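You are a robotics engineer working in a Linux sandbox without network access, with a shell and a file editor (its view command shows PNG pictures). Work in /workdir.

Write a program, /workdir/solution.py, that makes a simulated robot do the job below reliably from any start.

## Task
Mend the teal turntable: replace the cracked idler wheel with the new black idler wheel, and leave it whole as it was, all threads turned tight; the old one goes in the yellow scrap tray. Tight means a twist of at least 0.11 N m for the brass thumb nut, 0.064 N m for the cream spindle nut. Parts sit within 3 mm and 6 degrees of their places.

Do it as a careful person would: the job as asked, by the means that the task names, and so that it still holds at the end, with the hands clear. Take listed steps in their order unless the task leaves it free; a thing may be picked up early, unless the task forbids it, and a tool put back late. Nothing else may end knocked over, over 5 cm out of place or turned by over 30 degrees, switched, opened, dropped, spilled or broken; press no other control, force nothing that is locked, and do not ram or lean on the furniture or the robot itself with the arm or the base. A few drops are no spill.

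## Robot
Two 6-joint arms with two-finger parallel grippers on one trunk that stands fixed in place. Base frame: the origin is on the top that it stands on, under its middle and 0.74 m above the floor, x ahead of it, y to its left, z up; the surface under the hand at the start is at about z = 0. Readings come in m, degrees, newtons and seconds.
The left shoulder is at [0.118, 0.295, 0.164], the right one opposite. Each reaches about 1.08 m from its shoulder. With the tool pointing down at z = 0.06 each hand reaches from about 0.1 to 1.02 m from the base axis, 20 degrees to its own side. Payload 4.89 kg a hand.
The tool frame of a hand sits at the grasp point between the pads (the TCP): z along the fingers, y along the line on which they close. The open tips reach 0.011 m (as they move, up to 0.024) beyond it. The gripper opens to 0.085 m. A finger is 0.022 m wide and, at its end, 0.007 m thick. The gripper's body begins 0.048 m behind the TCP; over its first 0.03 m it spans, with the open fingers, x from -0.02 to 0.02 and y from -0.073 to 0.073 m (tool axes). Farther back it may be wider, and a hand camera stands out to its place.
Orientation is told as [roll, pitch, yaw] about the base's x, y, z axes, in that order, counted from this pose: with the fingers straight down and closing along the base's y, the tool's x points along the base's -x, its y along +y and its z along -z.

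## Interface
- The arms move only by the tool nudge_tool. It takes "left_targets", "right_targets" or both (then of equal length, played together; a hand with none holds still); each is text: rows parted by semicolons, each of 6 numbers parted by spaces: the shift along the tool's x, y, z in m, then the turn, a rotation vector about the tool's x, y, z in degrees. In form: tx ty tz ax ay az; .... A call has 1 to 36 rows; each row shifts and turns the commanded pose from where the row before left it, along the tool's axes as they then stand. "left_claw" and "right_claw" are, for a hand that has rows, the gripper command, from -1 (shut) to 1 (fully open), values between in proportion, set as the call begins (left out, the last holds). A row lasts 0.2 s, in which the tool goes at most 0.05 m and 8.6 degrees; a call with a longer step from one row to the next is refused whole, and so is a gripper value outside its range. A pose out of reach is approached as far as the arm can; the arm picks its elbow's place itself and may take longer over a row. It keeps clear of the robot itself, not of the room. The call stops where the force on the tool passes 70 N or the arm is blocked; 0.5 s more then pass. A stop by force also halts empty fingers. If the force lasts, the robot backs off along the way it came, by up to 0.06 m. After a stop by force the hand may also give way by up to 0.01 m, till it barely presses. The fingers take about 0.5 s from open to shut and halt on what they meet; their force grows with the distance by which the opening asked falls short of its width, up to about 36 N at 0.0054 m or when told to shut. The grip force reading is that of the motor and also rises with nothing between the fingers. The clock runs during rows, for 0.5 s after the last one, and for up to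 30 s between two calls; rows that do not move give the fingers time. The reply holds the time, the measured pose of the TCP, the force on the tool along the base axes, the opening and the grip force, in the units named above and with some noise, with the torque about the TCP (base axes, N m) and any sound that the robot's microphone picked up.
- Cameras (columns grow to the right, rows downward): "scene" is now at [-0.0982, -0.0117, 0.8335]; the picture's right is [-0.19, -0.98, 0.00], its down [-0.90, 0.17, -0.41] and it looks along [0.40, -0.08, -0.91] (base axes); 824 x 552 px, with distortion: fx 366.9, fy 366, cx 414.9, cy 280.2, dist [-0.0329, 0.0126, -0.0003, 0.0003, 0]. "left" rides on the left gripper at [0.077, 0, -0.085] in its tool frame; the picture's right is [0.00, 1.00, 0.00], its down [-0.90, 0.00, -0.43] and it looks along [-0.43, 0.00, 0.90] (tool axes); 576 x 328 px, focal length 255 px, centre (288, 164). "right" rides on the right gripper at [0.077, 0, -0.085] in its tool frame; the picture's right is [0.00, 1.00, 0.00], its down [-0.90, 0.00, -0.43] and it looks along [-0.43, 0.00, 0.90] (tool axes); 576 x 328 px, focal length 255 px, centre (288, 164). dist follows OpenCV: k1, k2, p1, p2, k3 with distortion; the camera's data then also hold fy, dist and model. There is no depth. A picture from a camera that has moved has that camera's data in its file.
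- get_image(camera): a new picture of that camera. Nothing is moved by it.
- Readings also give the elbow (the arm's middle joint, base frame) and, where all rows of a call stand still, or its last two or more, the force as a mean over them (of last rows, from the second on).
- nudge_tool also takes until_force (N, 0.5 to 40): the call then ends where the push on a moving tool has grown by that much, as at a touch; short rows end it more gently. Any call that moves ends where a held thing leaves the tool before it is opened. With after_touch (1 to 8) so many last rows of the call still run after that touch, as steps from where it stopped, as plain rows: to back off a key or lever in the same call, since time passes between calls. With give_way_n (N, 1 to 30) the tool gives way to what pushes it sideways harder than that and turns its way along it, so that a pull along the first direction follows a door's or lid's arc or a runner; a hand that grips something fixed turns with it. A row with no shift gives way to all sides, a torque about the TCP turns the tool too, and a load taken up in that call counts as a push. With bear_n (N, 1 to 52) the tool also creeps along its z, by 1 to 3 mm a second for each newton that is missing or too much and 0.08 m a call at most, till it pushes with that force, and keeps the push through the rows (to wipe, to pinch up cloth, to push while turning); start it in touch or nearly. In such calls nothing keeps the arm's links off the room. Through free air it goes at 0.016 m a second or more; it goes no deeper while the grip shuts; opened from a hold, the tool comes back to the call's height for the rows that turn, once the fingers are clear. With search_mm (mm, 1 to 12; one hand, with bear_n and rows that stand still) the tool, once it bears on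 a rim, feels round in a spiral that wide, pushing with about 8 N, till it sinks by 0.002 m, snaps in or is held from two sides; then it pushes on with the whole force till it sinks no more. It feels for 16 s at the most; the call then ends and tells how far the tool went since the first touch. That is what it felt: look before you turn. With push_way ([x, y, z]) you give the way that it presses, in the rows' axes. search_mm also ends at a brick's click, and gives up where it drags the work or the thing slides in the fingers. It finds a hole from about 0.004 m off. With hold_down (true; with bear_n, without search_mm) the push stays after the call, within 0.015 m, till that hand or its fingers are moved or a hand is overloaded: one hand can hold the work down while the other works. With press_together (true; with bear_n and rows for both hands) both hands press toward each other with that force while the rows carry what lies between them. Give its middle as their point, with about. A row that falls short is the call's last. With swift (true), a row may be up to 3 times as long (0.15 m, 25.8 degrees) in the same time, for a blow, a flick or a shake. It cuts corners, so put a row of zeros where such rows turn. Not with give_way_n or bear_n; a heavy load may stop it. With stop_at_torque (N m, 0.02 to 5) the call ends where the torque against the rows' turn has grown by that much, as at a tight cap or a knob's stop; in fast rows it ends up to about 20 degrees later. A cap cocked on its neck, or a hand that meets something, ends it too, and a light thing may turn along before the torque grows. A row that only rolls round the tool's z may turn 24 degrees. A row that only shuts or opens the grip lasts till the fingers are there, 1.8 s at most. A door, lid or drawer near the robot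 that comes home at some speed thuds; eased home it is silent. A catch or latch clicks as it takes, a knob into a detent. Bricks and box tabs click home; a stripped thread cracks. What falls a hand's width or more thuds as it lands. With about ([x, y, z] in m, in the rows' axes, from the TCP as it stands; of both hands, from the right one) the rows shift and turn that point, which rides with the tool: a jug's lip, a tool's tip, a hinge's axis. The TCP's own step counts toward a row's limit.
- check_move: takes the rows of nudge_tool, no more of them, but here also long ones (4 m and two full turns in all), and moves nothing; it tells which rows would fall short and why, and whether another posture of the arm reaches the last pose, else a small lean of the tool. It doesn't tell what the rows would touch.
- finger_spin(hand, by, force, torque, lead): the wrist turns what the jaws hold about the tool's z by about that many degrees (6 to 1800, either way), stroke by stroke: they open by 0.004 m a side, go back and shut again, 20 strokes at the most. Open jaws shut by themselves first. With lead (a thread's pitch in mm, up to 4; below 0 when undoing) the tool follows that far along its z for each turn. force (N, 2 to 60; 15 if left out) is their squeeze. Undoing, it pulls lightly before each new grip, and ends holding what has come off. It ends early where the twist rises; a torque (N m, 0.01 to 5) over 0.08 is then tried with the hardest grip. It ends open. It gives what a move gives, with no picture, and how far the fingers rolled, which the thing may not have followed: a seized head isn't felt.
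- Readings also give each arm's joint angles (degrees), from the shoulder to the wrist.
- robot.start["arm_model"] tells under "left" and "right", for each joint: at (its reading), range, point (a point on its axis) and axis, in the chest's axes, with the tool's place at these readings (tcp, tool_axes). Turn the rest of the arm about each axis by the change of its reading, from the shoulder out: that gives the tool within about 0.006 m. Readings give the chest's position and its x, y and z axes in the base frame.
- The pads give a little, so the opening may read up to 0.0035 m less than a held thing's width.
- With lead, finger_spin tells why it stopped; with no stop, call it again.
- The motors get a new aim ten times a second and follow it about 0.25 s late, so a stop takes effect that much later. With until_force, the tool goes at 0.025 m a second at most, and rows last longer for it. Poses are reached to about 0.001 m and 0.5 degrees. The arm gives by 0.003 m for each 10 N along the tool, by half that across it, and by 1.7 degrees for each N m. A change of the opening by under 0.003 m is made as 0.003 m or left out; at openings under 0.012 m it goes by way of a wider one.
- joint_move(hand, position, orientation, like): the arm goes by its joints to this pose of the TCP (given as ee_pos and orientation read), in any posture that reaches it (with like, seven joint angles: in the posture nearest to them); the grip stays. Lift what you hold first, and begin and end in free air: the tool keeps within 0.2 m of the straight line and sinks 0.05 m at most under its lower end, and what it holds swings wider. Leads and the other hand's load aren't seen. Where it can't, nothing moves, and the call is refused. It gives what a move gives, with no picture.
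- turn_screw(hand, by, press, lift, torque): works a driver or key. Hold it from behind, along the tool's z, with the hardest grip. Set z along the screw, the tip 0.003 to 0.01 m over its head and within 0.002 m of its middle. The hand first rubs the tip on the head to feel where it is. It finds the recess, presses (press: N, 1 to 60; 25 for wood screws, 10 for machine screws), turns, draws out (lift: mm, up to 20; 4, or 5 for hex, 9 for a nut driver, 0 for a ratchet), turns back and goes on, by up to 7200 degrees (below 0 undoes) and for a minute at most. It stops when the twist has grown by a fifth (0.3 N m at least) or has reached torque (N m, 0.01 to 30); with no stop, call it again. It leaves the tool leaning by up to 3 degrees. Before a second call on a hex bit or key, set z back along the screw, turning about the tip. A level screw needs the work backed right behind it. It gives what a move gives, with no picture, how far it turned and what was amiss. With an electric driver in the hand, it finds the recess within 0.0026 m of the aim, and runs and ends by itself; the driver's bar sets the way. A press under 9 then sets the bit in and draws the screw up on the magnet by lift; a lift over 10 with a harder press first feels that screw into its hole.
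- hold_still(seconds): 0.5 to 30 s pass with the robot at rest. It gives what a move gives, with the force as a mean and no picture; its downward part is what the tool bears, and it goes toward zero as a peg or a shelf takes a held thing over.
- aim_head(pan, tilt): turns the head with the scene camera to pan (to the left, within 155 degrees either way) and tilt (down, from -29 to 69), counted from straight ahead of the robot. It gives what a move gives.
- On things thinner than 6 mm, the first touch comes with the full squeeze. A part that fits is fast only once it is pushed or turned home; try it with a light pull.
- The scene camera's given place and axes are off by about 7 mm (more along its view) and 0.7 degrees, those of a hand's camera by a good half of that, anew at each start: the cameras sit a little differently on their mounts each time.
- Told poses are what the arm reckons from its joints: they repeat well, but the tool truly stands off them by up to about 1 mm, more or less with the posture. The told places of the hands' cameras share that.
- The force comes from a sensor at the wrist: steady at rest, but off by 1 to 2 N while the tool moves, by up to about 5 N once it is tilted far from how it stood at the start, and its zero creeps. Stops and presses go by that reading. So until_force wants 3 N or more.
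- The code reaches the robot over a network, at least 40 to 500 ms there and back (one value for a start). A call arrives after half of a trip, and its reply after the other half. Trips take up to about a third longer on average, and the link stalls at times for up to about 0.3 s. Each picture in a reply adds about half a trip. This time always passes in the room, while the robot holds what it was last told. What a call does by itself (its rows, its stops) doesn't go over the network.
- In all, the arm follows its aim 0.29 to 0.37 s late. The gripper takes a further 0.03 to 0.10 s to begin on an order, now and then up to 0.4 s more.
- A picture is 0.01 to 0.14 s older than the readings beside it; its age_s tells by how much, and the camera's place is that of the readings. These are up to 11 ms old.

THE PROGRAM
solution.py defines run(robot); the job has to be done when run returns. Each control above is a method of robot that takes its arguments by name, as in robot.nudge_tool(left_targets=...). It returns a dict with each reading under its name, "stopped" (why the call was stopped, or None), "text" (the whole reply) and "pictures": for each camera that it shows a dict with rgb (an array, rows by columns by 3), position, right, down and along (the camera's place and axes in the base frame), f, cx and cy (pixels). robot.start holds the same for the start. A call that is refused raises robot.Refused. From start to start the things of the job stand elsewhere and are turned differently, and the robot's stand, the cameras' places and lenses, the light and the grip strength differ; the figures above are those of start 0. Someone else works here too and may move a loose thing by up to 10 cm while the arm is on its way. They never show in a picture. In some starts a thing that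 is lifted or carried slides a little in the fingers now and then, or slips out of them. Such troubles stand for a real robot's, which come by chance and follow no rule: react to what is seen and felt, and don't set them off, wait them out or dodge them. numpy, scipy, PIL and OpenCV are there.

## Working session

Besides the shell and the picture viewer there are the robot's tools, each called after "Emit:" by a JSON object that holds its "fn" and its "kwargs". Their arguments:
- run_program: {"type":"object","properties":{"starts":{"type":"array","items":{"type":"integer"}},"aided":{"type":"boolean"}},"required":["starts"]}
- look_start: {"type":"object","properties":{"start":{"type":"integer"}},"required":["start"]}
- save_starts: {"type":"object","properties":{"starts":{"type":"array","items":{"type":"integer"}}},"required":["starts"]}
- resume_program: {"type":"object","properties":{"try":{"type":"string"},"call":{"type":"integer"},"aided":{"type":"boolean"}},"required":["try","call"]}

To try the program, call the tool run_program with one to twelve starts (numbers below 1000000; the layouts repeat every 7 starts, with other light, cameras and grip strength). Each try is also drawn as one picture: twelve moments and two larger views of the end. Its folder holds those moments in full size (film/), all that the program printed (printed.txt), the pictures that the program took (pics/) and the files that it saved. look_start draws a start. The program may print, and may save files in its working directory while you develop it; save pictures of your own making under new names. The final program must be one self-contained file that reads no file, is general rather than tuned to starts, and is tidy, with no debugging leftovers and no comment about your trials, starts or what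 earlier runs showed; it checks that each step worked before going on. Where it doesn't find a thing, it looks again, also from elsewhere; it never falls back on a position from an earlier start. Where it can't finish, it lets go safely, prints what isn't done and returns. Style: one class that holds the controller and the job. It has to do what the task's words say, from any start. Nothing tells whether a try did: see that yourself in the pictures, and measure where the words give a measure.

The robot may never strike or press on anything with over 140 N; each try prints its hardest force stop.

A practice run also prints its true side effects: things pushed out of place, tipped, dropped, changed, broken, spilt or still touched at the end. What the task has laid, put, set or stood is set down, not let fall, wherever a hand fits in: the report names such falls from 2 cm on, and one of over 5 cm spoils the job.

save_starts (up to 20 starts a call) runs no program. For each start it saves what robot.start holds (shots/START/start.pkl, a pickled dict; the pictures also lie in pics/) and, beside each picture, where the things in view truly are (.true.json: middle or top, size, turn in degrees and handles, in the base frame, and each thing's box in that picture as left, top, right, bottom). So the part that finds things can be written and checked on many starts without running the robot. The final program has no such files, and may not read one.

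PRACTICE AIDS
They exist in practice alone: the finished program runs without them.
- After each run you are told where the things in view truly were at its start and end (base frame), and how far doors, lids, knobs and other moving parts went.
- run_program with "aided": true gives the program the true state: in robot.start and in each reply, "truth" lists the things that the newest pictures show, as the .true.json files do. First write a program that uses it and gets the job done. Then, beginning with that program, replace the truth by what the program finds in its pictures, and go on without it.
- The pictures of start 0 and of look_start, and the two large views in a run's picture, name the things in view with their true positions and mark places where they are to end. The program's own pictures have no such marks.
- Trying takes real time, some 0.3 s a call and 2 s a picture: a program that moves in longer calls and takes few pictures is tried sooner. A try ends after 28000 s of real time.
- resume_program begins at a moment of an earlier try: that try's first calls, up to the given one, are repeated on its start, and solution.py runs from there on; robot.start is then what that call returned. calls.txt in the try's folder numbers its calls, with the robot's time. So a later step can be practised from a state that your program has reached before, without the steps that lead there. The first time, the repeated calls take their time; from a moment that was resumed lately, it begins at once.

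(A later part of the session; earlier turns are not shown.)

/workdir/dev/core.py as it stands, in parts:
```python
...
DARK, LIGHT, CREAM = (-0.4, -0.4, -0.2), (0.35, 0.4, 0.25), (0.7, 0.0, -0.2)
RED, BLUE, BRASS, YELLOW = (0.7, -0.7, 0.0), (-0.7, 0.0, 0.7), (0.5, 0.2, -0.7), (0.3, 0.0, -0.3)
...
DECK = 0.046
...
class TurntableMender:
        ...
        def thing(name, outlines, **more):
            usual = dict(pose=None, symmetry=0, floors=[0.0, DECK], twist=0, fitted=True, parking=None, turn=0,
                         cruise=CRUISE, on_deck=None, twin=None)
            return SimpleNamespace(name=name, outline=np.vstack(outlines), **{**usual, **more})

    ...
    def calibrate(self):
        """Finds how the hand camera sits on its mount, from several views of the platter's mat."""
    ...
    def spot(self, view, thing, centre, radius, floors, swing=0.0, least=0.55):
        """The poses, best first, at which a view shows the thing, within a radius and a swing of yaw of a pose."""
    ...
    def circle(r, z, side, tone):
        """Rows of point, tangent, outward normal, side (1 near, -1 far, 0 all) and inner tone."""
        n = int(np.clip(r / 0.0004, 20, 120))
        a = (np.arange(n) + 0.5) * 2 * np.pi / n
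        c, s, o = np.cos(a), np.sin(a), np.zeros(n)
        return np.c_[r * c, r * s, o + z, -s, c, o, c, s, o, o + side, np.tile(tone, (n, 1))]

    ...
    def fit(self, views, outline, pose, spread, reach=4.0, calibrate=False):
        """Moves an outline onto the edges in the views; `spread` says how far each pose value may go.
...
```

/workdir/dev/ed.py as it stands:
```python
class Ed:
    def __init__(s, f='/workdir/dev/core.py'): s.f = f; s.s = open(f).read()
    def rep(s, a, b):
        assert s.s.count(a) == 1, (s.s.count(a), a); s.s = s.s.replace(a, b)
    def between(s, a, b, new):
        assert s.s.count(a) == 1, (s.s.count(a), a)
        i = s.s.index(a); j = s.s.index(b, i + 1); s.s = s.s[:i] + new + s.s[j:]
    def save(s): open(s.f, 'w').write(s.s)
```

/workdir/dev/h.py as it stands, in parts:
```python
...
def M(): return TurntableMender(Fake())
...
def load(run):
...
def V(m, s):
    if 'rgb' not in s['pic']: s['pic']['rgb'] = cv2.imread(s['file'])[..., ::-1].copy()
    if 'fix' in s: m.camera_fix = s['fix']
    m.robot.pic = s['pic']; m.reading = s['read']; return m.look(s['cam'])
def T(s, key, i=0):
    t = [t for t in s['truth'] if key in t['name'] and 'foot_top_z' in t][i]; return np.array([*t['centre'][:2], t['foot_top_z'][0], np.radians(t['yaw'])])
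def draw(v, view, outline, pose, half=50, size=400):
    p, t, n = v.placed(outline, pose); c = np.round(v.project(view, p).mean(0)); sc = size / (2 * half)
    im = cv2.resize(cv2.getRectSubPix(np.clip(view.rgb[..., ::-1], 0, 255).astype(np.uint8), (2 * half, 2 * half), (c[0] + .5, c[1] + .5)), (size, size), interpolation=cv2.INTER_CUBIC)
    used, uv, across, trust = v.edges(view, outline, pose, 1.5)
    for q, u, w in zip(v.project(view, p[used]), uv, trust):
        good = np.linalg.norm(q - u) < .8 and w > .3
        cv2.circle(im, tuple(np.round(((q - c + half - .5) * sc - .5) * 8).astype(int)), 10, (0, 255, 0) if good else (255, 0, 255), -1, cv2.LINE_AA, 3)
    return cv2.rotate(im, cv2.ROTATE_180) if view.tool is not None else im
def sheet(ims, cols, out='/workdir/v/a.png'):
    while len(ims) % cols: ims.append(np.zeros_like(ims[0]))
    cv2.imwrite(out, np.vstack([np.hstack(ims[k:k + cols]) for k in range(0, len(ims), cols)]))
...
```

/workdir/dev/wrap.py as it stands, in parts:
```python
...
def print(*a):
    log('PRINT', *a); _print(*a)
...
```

```bash
cd /workdir; grep -h "stopped in" runs/010_start1/log.txt | head -1 | cut -c100-500; for k in 0 2 3 4 5 6; do echo start $k; grep -h -E "LOCATED|fit measure|check_hold<park<take_off \[|short|blocked|left the tool" runs/010_start$k/log.txt | grep -v "q0.[0-3]" | awk '/fit measure/{q=$NF; next} {print $0, q; q=""}' | sed 's/     //; s/<park<take_off//' | cut -c1-140; done; cd dev; cat > t11.py <<'E'
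from h import *
ims=[]
for k in (1,0,2,3,4):
    m = M(); S = load(f'010_start{k}')
    idx = [i for i, s in enumerate(S) if s['held'] and 'ring' in s['held'][0]][0]
    v = V(m, S[idx]); p, q = m.fit([v], m.ring.outline, np.r_[S[idx]['held'][1], 0, 0], [.001, .001, .003, 0, .05, .05], 8); ims.append(draw(m, v, m.ring.outline, p, 60, 300))
    vs = [V(m, S[idx + j]) for j in (1, 2)]; p, q = m.fit(vs, m.ring.outline, T(S[idx + 1], 'ring'), [.004] * 3 + [0], 8)
    ims += [draw(m, v, m.ring.outline, p, 30, 300) for v in vs]
sheet(ims, 6)
E
python t11.py
```

```text
36 stopped in row 10 (left hand): the force on the tool changed by as much as was asked; the commanded pose now lies on the row's line, as far along as the tool got
start 0
LOCATED cream spindle nut [213.4 105.3 110.7] fitted off seat [0.0 0.0 1.2] [([0.213, 0.105], [0.11, 0.128], 0)] q0.93
fit check_hold [351.1 330.2 134.5] moved [0.2 -0.1 1.3] [-90.3   0.1  -0.2] q0.72  
LOCATED cream spindle nut [349.6 328.9 0.8]   [([0.35, 0.329], [0.0, 0.018], 0)] q0.98
LOCATED red centre ring [213.2 105.1 94.2] fitted off seat [0.1 -0.1 0.2] [([0.213, 0.105], [0.094, 0.109], 0)] q0.98
fit check_hold [420.2 330.4 138.1] moved [-0.1 0.1 -0.3] [-90.   -0.9  -0.5] q0.80  
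LOCATED red centre ring [420.6 330.3 1.1]   [([0.421, 0.33], [0.0, 0.015], 0)] q0.84
LOCATED platter [213.1 105.4 52.1] fitted off seat [0.0 -0.0 0.1] [([0.213, 0.105], [0.052, 0.109], 0)] q0.98
fit check_hold [347.5 523.9 147.0] moved [0.5 -0.1 0.0] [-90.2   0.    0. ] q1.00  
LOCATED platter [345.3 525.3 0.0]   [([0.346, 0.525], [0.0, 0.057], 0)] q0.98
LOCATED turntable [204.6 29.7 0.2]   [([0.209, 0.067], [0.0, 0.124], 0)] q0.82
start 2
LOCATED cream spindle nut [203.2 52.5 111.0] fitted off seat [-0.2 -0.0 1.5] [([0.203, 0.053], [0.11, 0.128], 0)] q0.94
fit check_hold [349.6 339.8 137.2] moved [-0.2 -0.4 1.7] [-89.9   0.9  -0.7] q0.75  
LOCATED cream spindle nut [350.1 338.6 0.6]   [([0.35, 0.339], [0.0, 0.018], 0)] q0.99
LOCATED red centre ring [203.2 52.2 95.2] fitted off seat [-0.3 -0.1 1.2] [([0.203, 0.053], [0.094, 0.109], 0)] q0.89
fit check_hold [420.6 338.2 133.8] moved [-0.3 -0.3 -1.7] [-90.1  -1.5  -1. ] q0.79  
LOCATED red centre ring [420.3 340.1 0.8]   [([0.42, 0.34], [0.0, 0.015], 0)] q0.78
LOCATED platter [203.4 52.3 51.9] fitted off seat [-0.0 -0.0 -0.1] [([0.203, 0.053], [0.052, 0.109], 0)] q0.97
fit check_hold [343.8 519.3 148.8] moved [0.1 0.1 0.3] [-89.9   0.1  -0.2] q1.00  
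LOCATED platter [346.5 520.4 -0.0]   [([0.346, 0.52], [0.0, 0.057], 0)] q0.98
122 t252 travel<locate<locate [489.4 -362.5 162.8] -0.3 -0.4 -0.4 j52 F -0.4 1.0 -0.2 T -0.02 o57.6 0 left hand out of reach, approached as 
124 t255 travel<two_views<locate [489.3 -363.0 162.6] -0.3 -0.4 -0.4 j52 F -0.4 0.1 0.2 T -0.01 o57.6 0 left hand out of reach, approached a
126 t258 travel<two_views<locate [489.4 -363.8 162.9] 0.2 -0.7 -82.3 j-30 F -0.4 -0.1 0.0 T -0.01 o57.6 0 left hand out of reach, approached
128 t259 withdraw [489.0 -362.5 173.2] 0.4 -0.9 -82.2 j-30 F -0.6 0.4 0.2 T 0.0 o57.6 0 left hand out of reach, approached as far as the arm
start 3
LOCATED cream spindle nut [186.7 113.5 110.2] fitted off seat [0.1 -0.1 0.7] [([0.187, 0.113], [0.11, 0.128], 0)] q0.93
fit check_hold [354.8 361.0 136.2] moved [0.3 0.2 1.3] [-89.9   0.5  -0.2] q0.71  
LOCATED cream spindle nut [355.4 359.1 0.1]   [([0.355, 0.359], [0.0, 0.018], 0)] q0.91
LOCATED red centre ring [186.5 113.5 94.2] fitted off seat [0.0 0.1 0.2] [([0.187, 0.113], [0.094, 0.109], 0)] q0.97
fit check_hold [420.8 374.3 136.0] moved [0.3 0.0 -0.4] [-90.2   0.1  -0.1] q0.84  
LOCATED red centre ring [420.4 374.8 0.9]   [([0.42, 0.375], [0.0, 0.015], 0)] q0.92
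LOCATED platter [186.8 113.4 51.9] fitted off seat [0.0 -0.0 -0.1] [([0.187, 0.113], [0.052, 0.109], 0)] q0.99
fit check_hold [346.1 518.5 145.3] moved [0.2 0.1 0.2] [-90.1  -0.4  -0.1] q1.00  
LOCATED platter [345.2 520.3 -0.0]   [([0.345, 0.52], [0.0, 0.057], 0)] q0.98
start 4
LOCATED cream spindle nut [199.4 74.5 110.5] fitted off seat [-0.0 -0.1 1.0] [([0.2, 0.075], [0.11, 0.128], 0)] q0.90
fit check_hold [344.1 320.4 135.5] moved [-0.1 0.2 1.6] [-90.    0.2  -0.4] q0.72  
LOCATED cream spindle nut [344.8 319.1 -0.5]   [([0.345, 0.319], [0.0, 0.018], 0)] q0.97
LOCATED red centre ring [199.2 74.7 94.4] fitted off seat [-0.0 -0.1 0.4] [([0.2, 0.075], [0.094, 0.109], 0)] q0.96
fit check_hold [415.1 320.8 136.4] moved [0.2 -0.1 -0.6] [-90.   -2.2   0. ] q0.73  
LOCATED red centre ring [415.4 319.9 0.7]   [([0.415, 0.32], [0.0, 0.015], 0)] q0.79
LOCATED platter [199.1 74.6 51.9] fitted off seat [0.0 -0.1 -0.1] [([0.199, 0.075], [0.052, 0.109], 0)] q0.99
fit check_hold [342.5 519.5 146.9] moved [-0.2 0.1 0.3] [-89.9   0.1  -0.2] q1.00  
LOCATED platter [344.3 520.4 -0.2]   [([0.344, 0.52], [0.0, 0.057], 0)] q0.98
LOCATED turntable [191.8 -1.1 0.4]   [([0.196, 0.037], [0.0, 0.124], 0)] q0.82
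start 5
LOCATED cream spindle nut [201.2 94.0 110.7] fitted off seat [0.0 0.2 1.2] [([0.201, 0.094], [0.11, 0.128], 0)] q0.91
fit check_hold [344.7 315.3 136.1] moved [0.1 -0.4 1.5] [-89.8   0.4   0.2] q0.75  
LOCATED cream spindle nut [345.3 314.4 0.2]   [([0.345, 0.315], [0.0, 0.018], 0)] q0.97
LOCATED red centre ring [201.2 93.9 94.3] fitted off seat [0.1 -0.0 0.3] [([0.201, 0.094], [0.094, 0.109], 0)] q0.96
fit check_hold [415.7 314.5 138.8] moved [-0.3 0.3 1.4] [-90.3  -0.9  -0.7] q0.74  
LOCATED red centre ring [415.1 314.1 0.9]   [([0.415, 0.315], [0.0, 0.015], 0)] q0.86
LOCATED platter [201.2 93.7 52.3] fitted off seat [0.0 -0.1 0.3] [([0.201, 0.094], [0.052, 0.109], 0)] q0.98
fit check_hold [346.1 525.4 150.1] moved [0.4 -0.1 0.1] [-90.3   0.6   0.2] q0.99  
LOCATED platter [345.2 524.6 0.1]   [([0.345, 0.525], [0.0, 0.057], 0)] q0.99
LOCATED turntable [196.3 17.7 -0.0]   [([0.199, 0.056], [0.0, 0.124], 0)] q0.82
start 6
LOCATED cream spindle nut [206.3 100.5 110.7] fitted off seat [0.0 -0.0 1.2] [([0.206, 0.1], [0.11, 0.128], 0)] q0.90
fit check_hold [354.4 345.3 136.2] moved [-0.1 -0.6 0.3] [-89.7  -1.6   1.1] q0.76  
LOCATED cream spindle nut [355.5 345.1 0.1]   [([0.356, 0.345], [0.0, 0.018], 0)] q0.97
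LOCATED red centre ring [206.2 100.7 94.6] fitted off seat [-0.1 0.0 0.6] [([0.206, 0.1], [0.094, 0.109], 0)] q0.99
fit check_hold [426.4 348.0 136.3] moved [0.4 -0.5 -1.1] [-90.3  -1.3   0.2] q0.85  
LOCATED red centre ring [425.2 349.7 0.6]   [([0.425, 0.35], [0.0, 0.015], 0)] q0.84
LOCATED platter [206.3 100.5 52.0] fitted off seat [0.0 -0.0 0.0] [([0.206, 0.1], [0.052, 0.109], 0)] q0.99
fit check_hold [345.6 514.3 145.5] moved [0.3 -0.0 -0.0] [-90.    0.    0.3] q1.00  
LOCATED platter [344.9 516.2 0.1]   [([0.345, 0.516], [0.0, 0.057], 0)] q0.99
LOCATED turntable [200.4 24.7 0.0]   [([0.203, 0.062], [0.0, 0.124], 0)] q0.86
128 t245 travel<locate<locate [475.3 -369.6 162.8] -0.3 -0.1 -0.5 j53 F 0.3 0.0 0.5 T -0.01 o57.7 0 left hand out of reach, approached as fa
130 t248 travel<two_views<locate [475.6 -369.6 162.9] -0.3 -0.2 -0.5 j53 F 0.2 -0.1 0.1 T 0.0 o57.7 0 left hand out of reach, approached as 
132 t250 travel<two_views<locate [476.2 -370.3 163.0] 0.1 -0.6 -82.5 j-29 F -0.2 0.1 0.4 T -0.01 o57.7 0 left hand out of reach, approached 
134 t251 withdraw [475.8 -368.7 173.4] 0.2 -0.8 -82.4 j-29 F 0.6 -0.1 -0.3 T -0.01 o57.7 0 left hand out of reach, approached as far as the 
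```

View /workdir/v/a.png

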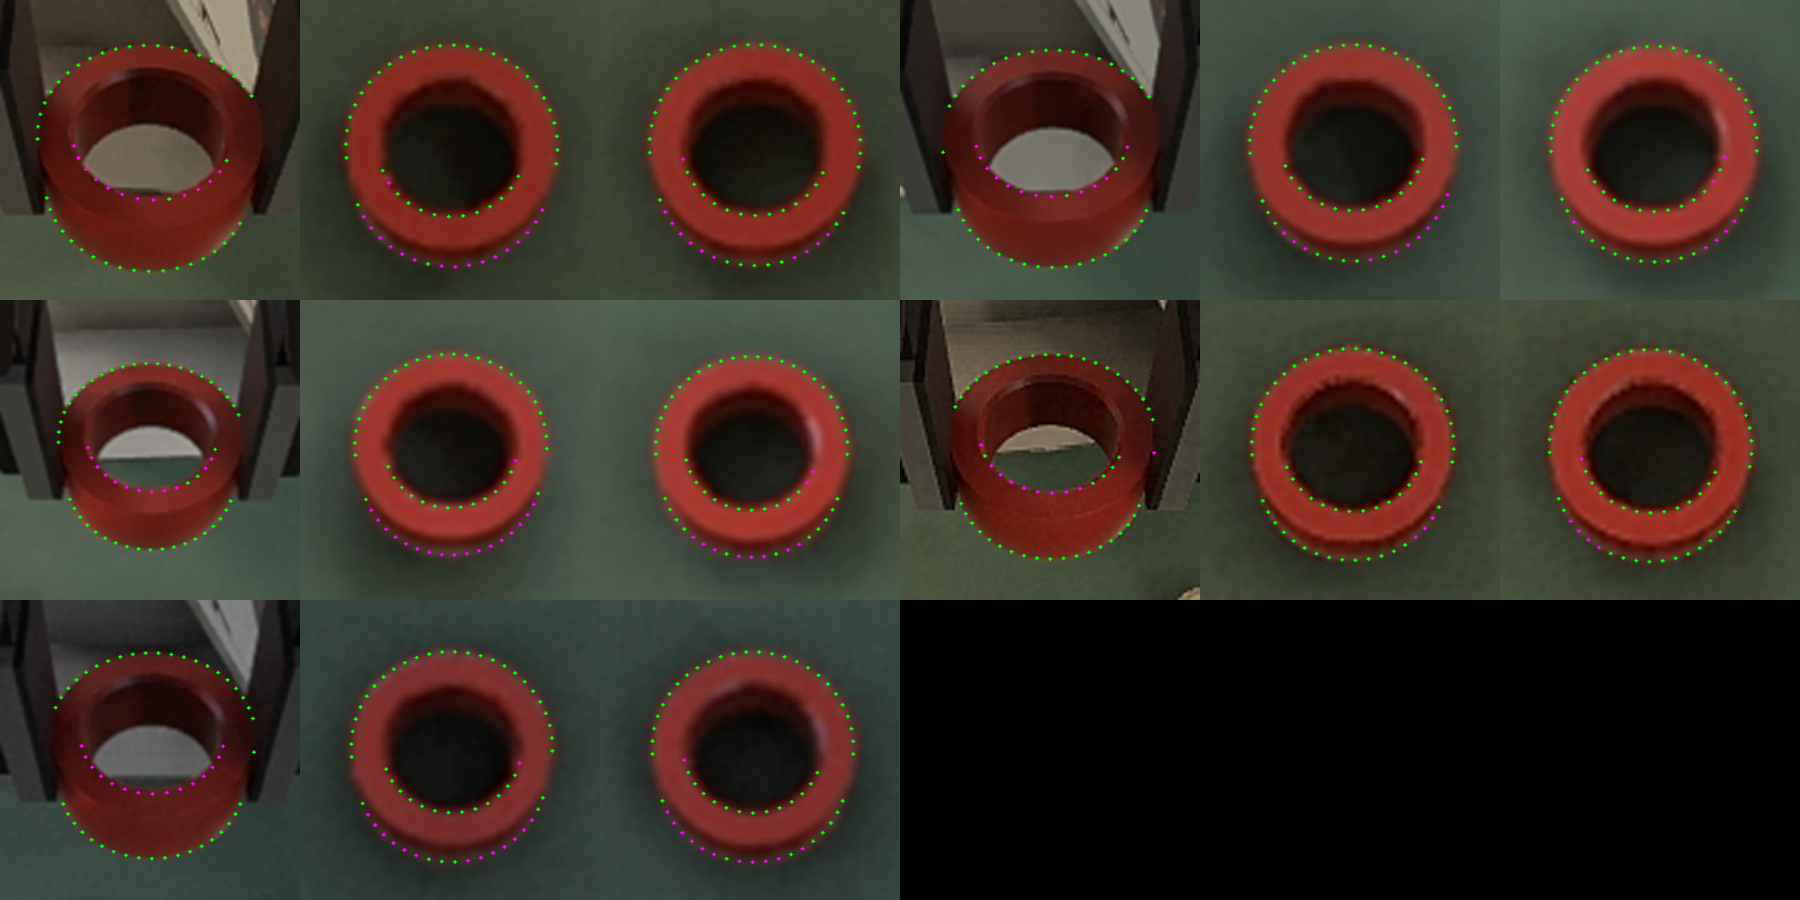

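```bash
cd /workdir/dev; python - <<'E'
from ed import Ed
e=Ed()
e.rep("circle(0.0132, 0.015, 1, DARK)","circle(0.0129, 0.0146, 1, np.negative(RED))")
e.rep("seat=(0, 0, 0.1095)","seat=(0, 0, 0.11)")
e.between("        self.calibrate()\n", "    def take_off", '''        self.find_chassis(self.calibrate())

''')
e.rep('''            if quality > 0.85:
                return
''','''            if quality > 0.85:
                return views
''')
e.rep('''from several views of the platter's mat."""''','''from views of the platter's mat, and gives these."""''')
e.rep('''    def places_to_look(''','''    def find_chassis(self, views):
        """Finds which way the turntable faces under its platter."""
        fits = [self.fit(views, self.chassis.outline, pose + [0, 0, 0, flip], [0.001, 0.001, 0, 0.05], 8)
                for view in views[:3] for pose in self.spot(view, self.chassis, self.platter.pose, 0.002, [0.0], np.pi)
                for flip in (0, np.pi)]
        if not fits:
            raise RuntimeError("the turntable's deck was not found")
        self.chassis.pose = max(fits, key=lambda fit: fit[1])[0]

    def places_to_look(''')
e.between('''        pose, quality = self.fit(views, thing.outline, guess, [0.004''', "    def locate_seat", '''        spread = np.array([0.004, 0.004, 0.004, 0.1 * bool(thing.symmetry)])
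        pose, quality = self.fit(views, thing.outline, guess, spread, 8)
        if quality < 0.6:
            return False
        floor = min(thing.floors, key=lambda z: abs(z - pose[2]))
        if abs(floor - pose[2]) < 0.002:
            pose = self.fit(views, thing.outline, np.r_[pose[:2], floor, pose[3]], spread * [1, 1, 0, 1], 2.5)[0]
        thing.pose = pose
        return True

''')
e.rep("entry=0.11)","entry=0.11, floors=[0.0, DECK, 0.094])")
e.save()
E
cat > t10.py <<'E'
from h import *
for k in range(7):
    m = M(); S = load(f'010_start{k}'); m.camera_fix = S[9]['fix']; vs = []
    for s in S[3:8]: s['fix'] = S[9]['fix']; vs.append(V(m, s))
    m.platter.pose = T(S[3], 'platter'); m.platter.pose[3] = 0; t = time.time()
    m.find_chassis(vs); p = m.chassis.pose
    print(np.degrees(p[3]), np.degrees(T(S[3], 'teal')[3]), [round(m.fit(vs, m.chassis.outline, p + [0, 0, 0, f], [.001, .001, 0, .05], 8)[1], 2) for f in (0, np.pi)], time.time() - t)
    idx = [i for i, s in enumerate(S) if s['held'] and 'ring' in s['held'][0]][0]
    v = V(m, S[idx]); p, q = m.fit([v], m.ring.outline, np.r_[S[idx]['held'][1], 0, 0], [.001, .001, .003, 0, .05, .05], 8); print('   ', np.round((p[:3] - m.tcp) * 1000, 1), np.round(np.degrees(p[4:]), 1), round(q, 2))
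E
python t10.py; cat core.py wrap.py > ../solution.py
```

```text
-96.39322521593454 -97.0 [0.94, 0.76] 3.7122654914855957
    [ -0.3   0.8 -24.1] [0.5 0.8] 0.94
-91.34233393923913 -91.0 [0.93, 0.77] 3.068120002746582
    [ -0.6   0.8 -24.2] [0.3 0.6] 0.88
-94.37473412570667 -94.0 [0.95, 0.78] 3.1234054565429688
    [ -0.2  -0.3 -26.5] [ 0.5 -1.2] 0.95
-93.23467985606442 -94.0 [0.96, 0.79] 3.023514986038208
    [  0.1  -0.3 -25.7] [0.3 2. ] 0.91
-95.6271750457247 -96.00000000000001 [0.95, 0.77] 3.2944910526275635
    [  0.1   1.6 -25.1] [ 0.6 -0.1] 0.91
-93.4251864781414 -93.0 [0.96, 0.79] 3.0287303924560547
    [ -0.3   0.4 -22.9] [ 0.5 -0.1] 0.82
-94.53111377026703 -95.0 [0.95, 0.79] 2.477424144744873
    [  0.5  -0.5 -25.2] [ 0.8 -0.1] 0.98
```

```bash
cd /workdir && wc -l dev/core.py dev/wrap.py solution.py && sed -n 1,420p dev/core.py
```

```text
  821 dev/core.py
   54 dev/wrap.py
  875 solution.py
 1750 total
"""Mends the teal turntable: takes it apart, swaps the idler wheel and builds it up again.

The left arm does the work. Everything is found by fitting its outline to the edges in the
pictures. A pose is (x, y, z of the foot, yaw in radians) in the base frame; lengths are in m.
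"""
from types import SimpleNamespace

import cv2
import numpy as np
from scipy.ndimage import gaussian_filter1d
from scipy.spatial.transform import Rotation

# Colour mixes in which the inside of an outline is brighter than what lies round it.
DARK, LIGHT, CREAM = (-0.4, -0.4, -0.2), (0.35, 0.4, 0.25), (0.7, 0.0, -0.2)
RED, BLUE, BRASS, YELLOW = (0.7, -0.7, 0.0), (-0.7, 0.0, 0.7), (0.5, 0.2, -0.7), (0.3, 0.0, -0.3)

UP = np.array([0.0, 0.0, 1.0])
STILL = np.zeros(6)
FINGERS_DOWN = np.diag([-1.0, 1.0, -1.0])
FULL_OPENING = 0.0853
LOOK_OPENING = 0.058
CRUISE = 0.162          # TCP height at which the fingers and a small part clear the turntable
WRIST_LIMIT = 165.0     # usable travel of the last joint to each side, degrees
DECK = 0.046
PITCH = 0.001           # of all three threads
THREAD = 0.006          # the length over which a tight nut is engaged
TRIES = 6


class TurntableMender:
    """The controller and the job."""

    class Slipped(Exception):
        """The held part has left the fingers."""

    def __init__(self, robot):
        self.robot = robot
        self.reading = robot.start
        self.camera_fix = np.zeros(6)
        self.held = None
        self.describe_things()

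    # ------------------------------------------------------------------ the job

    def run(self):
        steps = [
            ("find the turntable", self.get_ready),
            ("take off the cream spindle nut", lambda: self.take_off(self.spindle_nut)),
            ("take off the red centre ring", lambda: self.take_off(self.ring)),
            ("take off the platter", lambda: self.take_off(self.platter)),
            ("take off the first brass thumb nut", lambda: self.take_off(self.thumb_nuts[0])),
            ("take off the second brass thumb nut", lambda: self.take_off(self.thumb_nuts[1])),
            ("take off the blue keeper bar", lambda: self.take_off(self.bar)),
            ("put the cracked wheel in the scrap tray", lambda: self.take_off(self.old_wheel)),
            ("fit the new wheel", lambda: self.put_on(self.new_wheel)),
            ("fit the blue keeper bar", lambda: self.put_on(self.bar)),
            ("screw on the first brass thumb nut", lambda: self.put_on(self.thumb_nuts[0])),
            ("screw on the second brass thumb nut", lambda: self.put_on(self.thumb_nuts[1])),
            ("fit the platter", lambda: self.put_on(self.platter)),
            ("fit the red centre ring", lambda: self.put_on(self.ring)),
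            ("screw on the cream spindle nut", lambda: self.put_on(self.spindle_nut)),
        ]
        for number, (_, step) in enumerate(steps):
            try:
                step()
            except (RuntimeError, self.robot.Refused) as trouble:
                print(f"Stopped: {trouble}. Not done: {'; '.join(name for name, _ in steps[number:])}.")
                break
        else:
            print("The turntable is mended.")
        self.withdraw()

    def get_ready(self):
        self.clear_right_arm()
        self.choose_parking()
        scene = self.look("scene")
        for thing in (self.platter, self.tray, self.new_wheel):
            thing.pose = self.spot_from_afar(scene, thing)
        self.find_chassis(self.calibrate())

    def take_off(self, part):
        """Frees a part and sets it down in its place."""
        for _ in range(TRIES):
            try:
                self.locate(part)
                if not part.fitted and self.is_parked(part):
                    return
                if self.unscrew(part) if part.fitted and part.twist else self.pick(part):
                    self.lift(part)
                    self.park(part)
            except self.Slipped:
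                print(f"The {part.name} slipped out of the fingers; looking for it.")
        raise RuntimeError(f"the {part.name} could not be set aside")

    def put_on(self, part):
        """Brings a part to its seat and, if it is a nut, screws it tight."""
        for _ in range(TRIES):
            try:
                if part is self.platter and not part.fitted:
                    self.locate_seat(part)
                self.locate(part)
                if part.fitted and (not part.twist or self.screw_tight(part)):
                    return
                if self.pick(part):
                    self.lift(part)
                    if not self.insert(part):
                        self.park(part)
            except self.Slipped:
                print(f"The {part.name} slipped out of the fingers; looking for it.")
        raise RuntimeError(f"the {part.name} would not go on")

    def withdraw(self):
        """Sets down what is held and takes the hand well clear."""
        try:
            if self.held:
                self.park(self.held)
        except (RuntimeError, self.Slipped, self.robot.Refused):
            if self.held:
                self.set_down(self.held, 0.0)
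        self.shift(UP * max(0.3 - self.tcp[2], 0.0))

    # ------------------------------------------------------------------ the things

    def describe_things(self):
        """Outlines and measures. Seats and places on the deck are given from the spindle, with x
        toward the tone arm and y away from the idler."""
        circle, box = self.circle, self.box

        def thing(name, outlines, **more):
            usual = dict(pose=None, symmetry=0, floors=[0.0, DECK], twist=0, fitted=True, parking=None, turn=0,
                         cruise=CRUISE, on_deck=None, twin=None)
            return SimpleNamespace(name=name, outline=np.vstack(outlines), **{**usual, **more})

        def drum(r, low, high, tone):
            return np.vstack([circle(r, high, -1, tone), circle(r, low, 1, tone)])

        self.mat = circle(0.0887, 0.042, 0, DARK)
        self.deck = box(-0.105, 0.181, -0.103, 0.103, DECK, 0, CREAM, 0.006)
        self.deck_with_platter = np.vstack([self.deck[np.linalg.norm(self.deck[:, :2], axis=1) > 0.125],
                                            circle(0.0887, 0.094, 0, DARK)])
        self.chassis = thing("turntable", [self.deck_with_platter], symmetry=2 * np.pi, floors=[0.0], height=DECK,
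                             fitted=False)
        self.tray = thing("scrap tray", [box(-0.06, 0.06, -0.05, 0.05, 0.024, side, YELLOW, 0.01) for side in (0, -1)],
                          symmetry=np.pi, floors=[0.0], height=0.025, fitted=False)
        # tips: height of the fingertips over the foot; entry: height at which the foot meets its peg.
        self.spindle_nut = thing(
            "cream spindle nut", [drum(0.0158, 0.001, 0.015, LIGHT), circle(0.012, 0.0183, 1, LIGHT)[::2]],
            width=0.032, height=0.018, tips=0.003, seat=(0, 0, 0.11), entry=0.124, twist=0.064)
        self.ring = thing(
            "red centre ring", [drum(0.0189, 0.001, 0.015, RED), circle(0.0129, 0.0146, 1, np.negative(RED))],
            width=0.038, height=0.015, tips=0.002, seat=(0, 0, 0.094), entry=0.11, floors=[0.0, DECK, 0.094])
        self.platter = thing(
            "platter", [self.mat, circle(0.0118, 0.0576, 0, LIGHT), circle(0.0196, 0.042, 1, LIGHT)],
            width=0.024, height=0.057, tips=0.044, seat=(0, 0, 0.052), entry=0.107, cruise=0.215, floors=[0.052, 0.0])
        self.thumb_nuts = [thing(
            "brass thumb nut", [drum(0.0096, 0.004, 0.012, BRASS), circle(0.0034, 0.012, 0, DARK)],
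            width=0.02, height=0.012, tips=0.002, seat=(x, -0.0668, 0.0745), entry=0.085, twist=0.11, on_deck=place)
            for x, place in ((0.032, (0.072, 0.066)), (-0.032, (0.032, 0.072)))]
        self.bar = thing(
            "blue keeper bar", [box(-0.0397, 0.0397, -0.0079, 0.0079, z, side, BLUE) for z, side in ((0.006, -1), (0, 1))],
            width=0.016, height=0.006, tips=0.0008, seat=(0, -0.0668, 0.0685), entry=0.085, symmetry=np.pi,
            on_deck=(-0.045, 0.072))
        self.old_wheel, self.new_wheel = [thing(
            name, [drum(0.0217, 0.0012, 0.0102, DARK), circle(0.0158, 0.0093, 0, LIGHT),
                   circle(0.0079, 0.016, -1, BRASS), circle(0.0032, 0.016, 0, DARK)],
            width=0.044, height=0.016, tips=0.001, seat=(0, -0.0668, 0.052), entry=0.069, turn=45, floors=floors)
            for name, floors in (("cracked idler wheel", [0.004, DECK]), ("black idler wheel", [0.016, 0.0, DECK]))]
        self.new_wheel.fitted = False
        for one, other in (self.thumb_nuts, (self.old_wheel, self.new_wheel)):
            one.twin, other.twin = other, one

    def on_chassis(self, x, y, z):
        """The pose of a place that is given in the turntable's own axes."""
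        pose = self.chassis.pose
        return np.r_[pose[:2] + Rotation.from_rotvec(UP * pose[3]).apply([x, y, 0])[:2], z, pose[3]]

    def seat(self, part):
        return self.on_chassis(*part.seat)

    def is_seated(self, part):
        """Whether the part's measured pose is on its seat; a nut may stand anywhere on its thread."""
        off = part.pose - self.seat(part)
        return np.linalg.norm(off[:2]) < 0.0025 and -0.002 < off[2] < 0.002 + (THREAD + 0.001 if part.twist else 0)

    def is_parked(self, part):
        if part is self.old_wheel:
            off = Rotation.from_rotvec(-UP * self.tray.pose[3]).apply(part.pose[:3] - self.tray.pose[:3])
            return np.all(np.abs(off) < [0.04, 0.03, 0.008])
        return np.linalg.norm(part.pose[:2] - part.parking[:2]) < 0.03 and abs(part.pose[2] - part.parking[2]) < 0.004

    def grip_yaw(self, part, pose):
        """The hand's yaw, in degrees, for a part at this pose."""
        if part.symmetry:
            yaw = np.degrees(pose[3])
        elif self.chassis.pose is not None and np.linalg.norm(pose[:2] - self.chassis.pose[:2]) < 0.13:
            yaw = np.degrees(self.chassis.pose[3]) + part.turn
        else:
            yaw = -90.0
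        return (yaw + 140) % 180 - 140

    def grip_point(self, part):
        return part.pose[:3] + UP * (part.tips + self.tip(part.width))

    # ------------------------------------------------------------------ handling

    def straddle(self, part):
        """Lowers the open fingers round a part; false if they touch anything on the way."""
        point, yaw = self.grip_point(part), self.grip_yaw(part, part.pose)
        self.travel(point, yaw, opening=part.width + (0.009 if part.turn else 0.012))
        self.align(point + UP * (part.height - part.tips + 0.003), yaw)
        if self.feel_down(self.tcp[2] - point[2], 5, 0.004):
            self.shift(UP * 0.02)
            return False
        return True

    def grip(self, part):
        self.play([STILL] * 2, opening=0)
        return self.grips(part)

    def grips(self, part):
        return -0.004 < self.reading["left_opening"] - part.width < 0.002 and self.reading["left_grip_force"] > 8

    def take_over(self, part):
        """Notes where the gripped part is in the hand."""
        self.held = part
        part.offset = (part.pose[:3] - self.tcp) @ self.axes * [1, 0, 1]

    def pick(self, part):
        if not self.straddle(part):
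            return False
        if not self.grip(part):
            self.release(part)
            return False
        self.take_over(part)
        return True

    def release(self, part):
        self.held = None
        self.play([STILL] * 2, opening=part.width + 0.009)
        self.shift(UP * (part.height - part.tips + 0.004), step=0.01)

    def lift(self, part):
        """Draws the held part gently off what it sits on and up to the carrying height."""
        near_seat = np.linalg.norm(part.pose[:2] - self.seat(part)[:2]) < 0.01
        part.fitted = False
        self.shift(UP * max(part.entry - part.pose[2] + 0.003 if near_seat else 0.0, 0.012), step=0.005, until_force=14)
        self.shift(UP * max(part.cruise - self.tcp[2], 0.0), rest=1)

    def check_hold(self, part):
        """Looks how the part lies in the fingers now."""
        view = self.look()
        view.discs = []
        self.fit([view], part.outline, np.r_[part.pose, 0, 0], [0.001, 0.001, 0.003, 0, 0.05, 0.05], 8)

    def hand_for(self, part, point, yaw):
        """Where the TCP has to be for the held part's foot to be at a point."""
        return point[:3] - self.tool_axes(yaw) @ part.offset

    def park(self, part):
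        """Sets the held part down in its place on the table, on the deck or in the tray."""
        if part is self.old_wheel:
            self.locate(self.tray)
            part.parking = self.tray.pose + [0, 0, 0.004, 0]
        elif part.on_deck:
            part.parking = self.on_chassis(*part.on_deck, DECK)
        yaw = self.grip_yaw(part, part.parking)
        self.travel(part.parking, yaw, part.cruise)
        self.check_hold(part)
        self.go((self.hand_for(part, part.parking + [0, 0, 0.012, 0], yaw), yaw))
        self.set_down(part, part.parking[2])

    def set_down(self, part, floor):
        self.feel_down(part.pose[2] - floor + 0.008, 3, 0.002)
        part.pose[2] = floor
        self.release(part)

    def insert(self, part):
        """Lowers the held part onto its peg and lets go of it there; false if it does not go on."""
        for _ in range(3):
            if part is not self.platter:
                self.locate_seat(part)
            seat = self.seat(part)
            home, yaw = seat[2] + (THREAD if part.twist else 0), self.grip_yaw(part, seat)
            if part is self.platter:
                self.travel(seat, yaw, part.cruise)
            self.check_hold(part)
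            self.align(self.hand_for(part, np.r_[seat[:2], part.entry + 0.004], yaw), yaw)
            self.feel_down(part.pose[2] - home + 0.005, 6, 0.003 if part is self.platter else 0.0015)
            if part.pose[2] > home + 0.0015:
                self.play([STILL] * 2, bear_n=8, search_mm=3)
            if part.pose[2] < home + 0.0015:
                part.fitted = True
                self.release(part)
                return True
            self.lift(part)
        return False

    # ------------------------------------------------------------------ threads

    def regrip(self, nut, wrist):
        """Opens, winds the wrist back to this angle and grips the nut at its present height."""
        rise = self.grip_point(nut)[2] - self.tcp[2]
        self.play([STILL] + self.roll_rows(self.wrist - wrist, -rise if abs(rise) > 0.001 else 0), opening=nut.width + 0.008)
        if not self.grip(nut):
            raise RuntimeError(f"the fingers missed the {nut.name}")

    def turn_nut(self, nut, degrees, rate=24.0, **options):
        """Turns the gripped nut clockwise (below 0: undoes it), following the thread; gives the turn made."""
        before = self.wrist
        self.play(self.roll_rows(degrees, PITCH * degrees / 360, rate), **options)
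        turned = before - self.wrist
        nut.pose[2] = np.clip(nut.pose[2] - PITCH * turned / 360, nut.seat[2], nut.seat[2] + THREAD)
        return turned

    def comes_off(self, nut):
        """Pulls lightly at the gripped nut; if it holds, the hand goes back."""
        self.shift(UP * 0.003, step=0.001, rest=3)
        if self.force[2] > -4:
            nut.pose[2] += 0.003
            return True
        self.shift(-UP * 0.003)
        return False

    def unscrew(self, nut):
        if not self.straddle(nut):
            return False
        for _ in range(14):
            self.regrip(nut, -WRIST_LIMIT)
            self.turn_nut(nut, -2 * WRIST_LIMIT)
            if nut.pose[2] > nut.seat[2] + THREAD - 0.0003 and self.comes_off(nut):
                self.take_over(nut)
                return True
        raise RuntimeError(f"the {nut.name} does not come off")

    def screw_tight(self, nut):
        """Screws down a nut that sits on its stud; false if its thread does not catch."""
        if not self.straddle(nut):
            return False
        for stroke in range(5):
            self.regrip(nut, WRIST_LIMIT)
            self.turn_nut(nut, 2 * WRIST_LIMIT, **(dict(bear_n=4) if stroke == 0 else {}))
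            if stroke == 1 and self.comes_off(nut):
                self.shift(-UP * 0.003)
                self.release(nut)
                return False
        tight = self.tighten(nut)
        self.release(nut)
        return tight

    def tighten(self, nut):
        for _ in range(4):
            self.regrip(nut, WRIST_LIMIT)
            self.turn_nut(nut, 2 * WRIST_LIMIT, 6, stop_at_torque=0.04)
            if self.reading["stopped"]:
                break
        for _ in range(12):
            self.play([STILL] * 2)
            self.play([STILL] * 2)
            if abs(self.reading["left_torque"][2]) > 1.6 * nut.twist:
                return True
            self.turn_nut(nut, 12, 1.5, stop_at_torque=0.05)
        return True

    # ------------------------------------------------------------------ finding

    def spot_from_afar(self, scene, thing):
        found = self.spot(scene, thing, np.array([0.25, 0.0, 0.0, 0.0]), 0.5, thing.floors[:1], np.pi, least=0.45)
        return found[0] if found else None

    def choose_parking(self):
        """Picks bare patches of table, within easy reach, for the platter, the spindle nut and the ring."""
        base = self.arm_base("left")
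        self.travel(base + [0.29, -0.02], 0, 0.36)
        view, cell = self.look(), 0.005
        ground = np.stack([*np.meshgrid(base[0] + np.arange(0.1, 0.65, cell), base[1] + np.arange(-0.35, 0.35, cell)),
                           np.zeros((140, 110))], -1)
        uv = self.project(view, ground).astype(np.float32)
        rgb = cv2.remap(cv2.blur(view.rgb, (3, 3)), uv[..., 0], uv[..., 1], cv2.INTER_LINEAR) + 4
        hue, seen = np.log(rgb[..., ::2] / rgb[..., 1:2]), self.in_sight(view, ground)
        table = np.median(hue[seen & (hue[..., 0] < -0.12)], axis=0)
        bare = seen & (np.linalg.norm(hue - table, axis=-1) < 0.16)
        bare = cv2.medianBlur(bare.astype(np.uint8), 3)
        room = cv2.distanceTransform(np.pad(bare, 1), cv2.DIST_L2, 5)[1:-1, 1:-1] * cell
        xy = ground[..., :2]
        spare = np.where(np.linalg.norm(xy - base, axis=-1) > 0.3, 0.0, -1.0)
        for part, wanted, radius in ((self.platter, 0.12, 0.094), (self.spindle_nut, 0.1, 0.016), (self.ring, 0.1, 0.019)):
            side = 0.03 if part is self.platter else -0.03
            merit = spare + np.minimum(room, wanted) + side * (xy[..., 1] - base[1]) - 0.02 * (xy[..., 0] - base[0])
            best = np.unravel_index(np.argmax(merit), merit.shape)
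            if room[best] < radius + 0.01:
                raise RuntimeError(f"there is no room on the table for the {part.name}")
            part.parking = np.r_[xy[best], 0, 0]
            room = np.minimum(room, np.linalg.norm(xy - xy[best], axis=-1) - radius + 0.05)

    def calibrate(self):
        """Finds how the hand camera sits on its mount, from views of the platter's mat, and gives these."""
        for guess in self.places_to_look(self.platter):
            self.travel(guess, -90, 0.24)
            found = self.spot(self.look(), self.platter, guess, 0.15, self.platter.floors[:1], least=0.0)
            if not found:
                continue
            views = []
            for yaw, off in ((-90, [0, 0, 0.22]), (-90, [0, 0, CRUISE]), (0, [0, 0, CRUISE]), (90, [0, 0, CRUISE]),
                             (90, [0.02, 0.02, 0.22])):
                self.go((np.r_[found[0][:2], 0] + off, yaw))
                views.append(self.look())
            start = np.r_[found[0][:2], self.platter.seat[2], 0]
            self.platter.pose, quality = self.fit(views, self.mat, start, [0.02, 0.02, 0, 0], 16, calibrate=True)
            if quality > 0.85:
                return views
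            self.camera_fix = np.zeros(6)
        raise RuntimeError("the platter was not found")

    def find_chassis(self, views):
        """Finds which way the turntable faces under its platter."""
        fits = [self.fit(views, self.chassis.outline, pose + [0, 0, 0, flip], [0.001, 0.001, 0, 0.05], 8)
                for view in views[:3] for pose in self.spot(view, self.chassis, self.platter.pose, 0.002, [0.0], np.pi)
                for flip in (0, np.pi)]
        if not fits:
            raise RuntimeError("the turntable's deck was not found")
```

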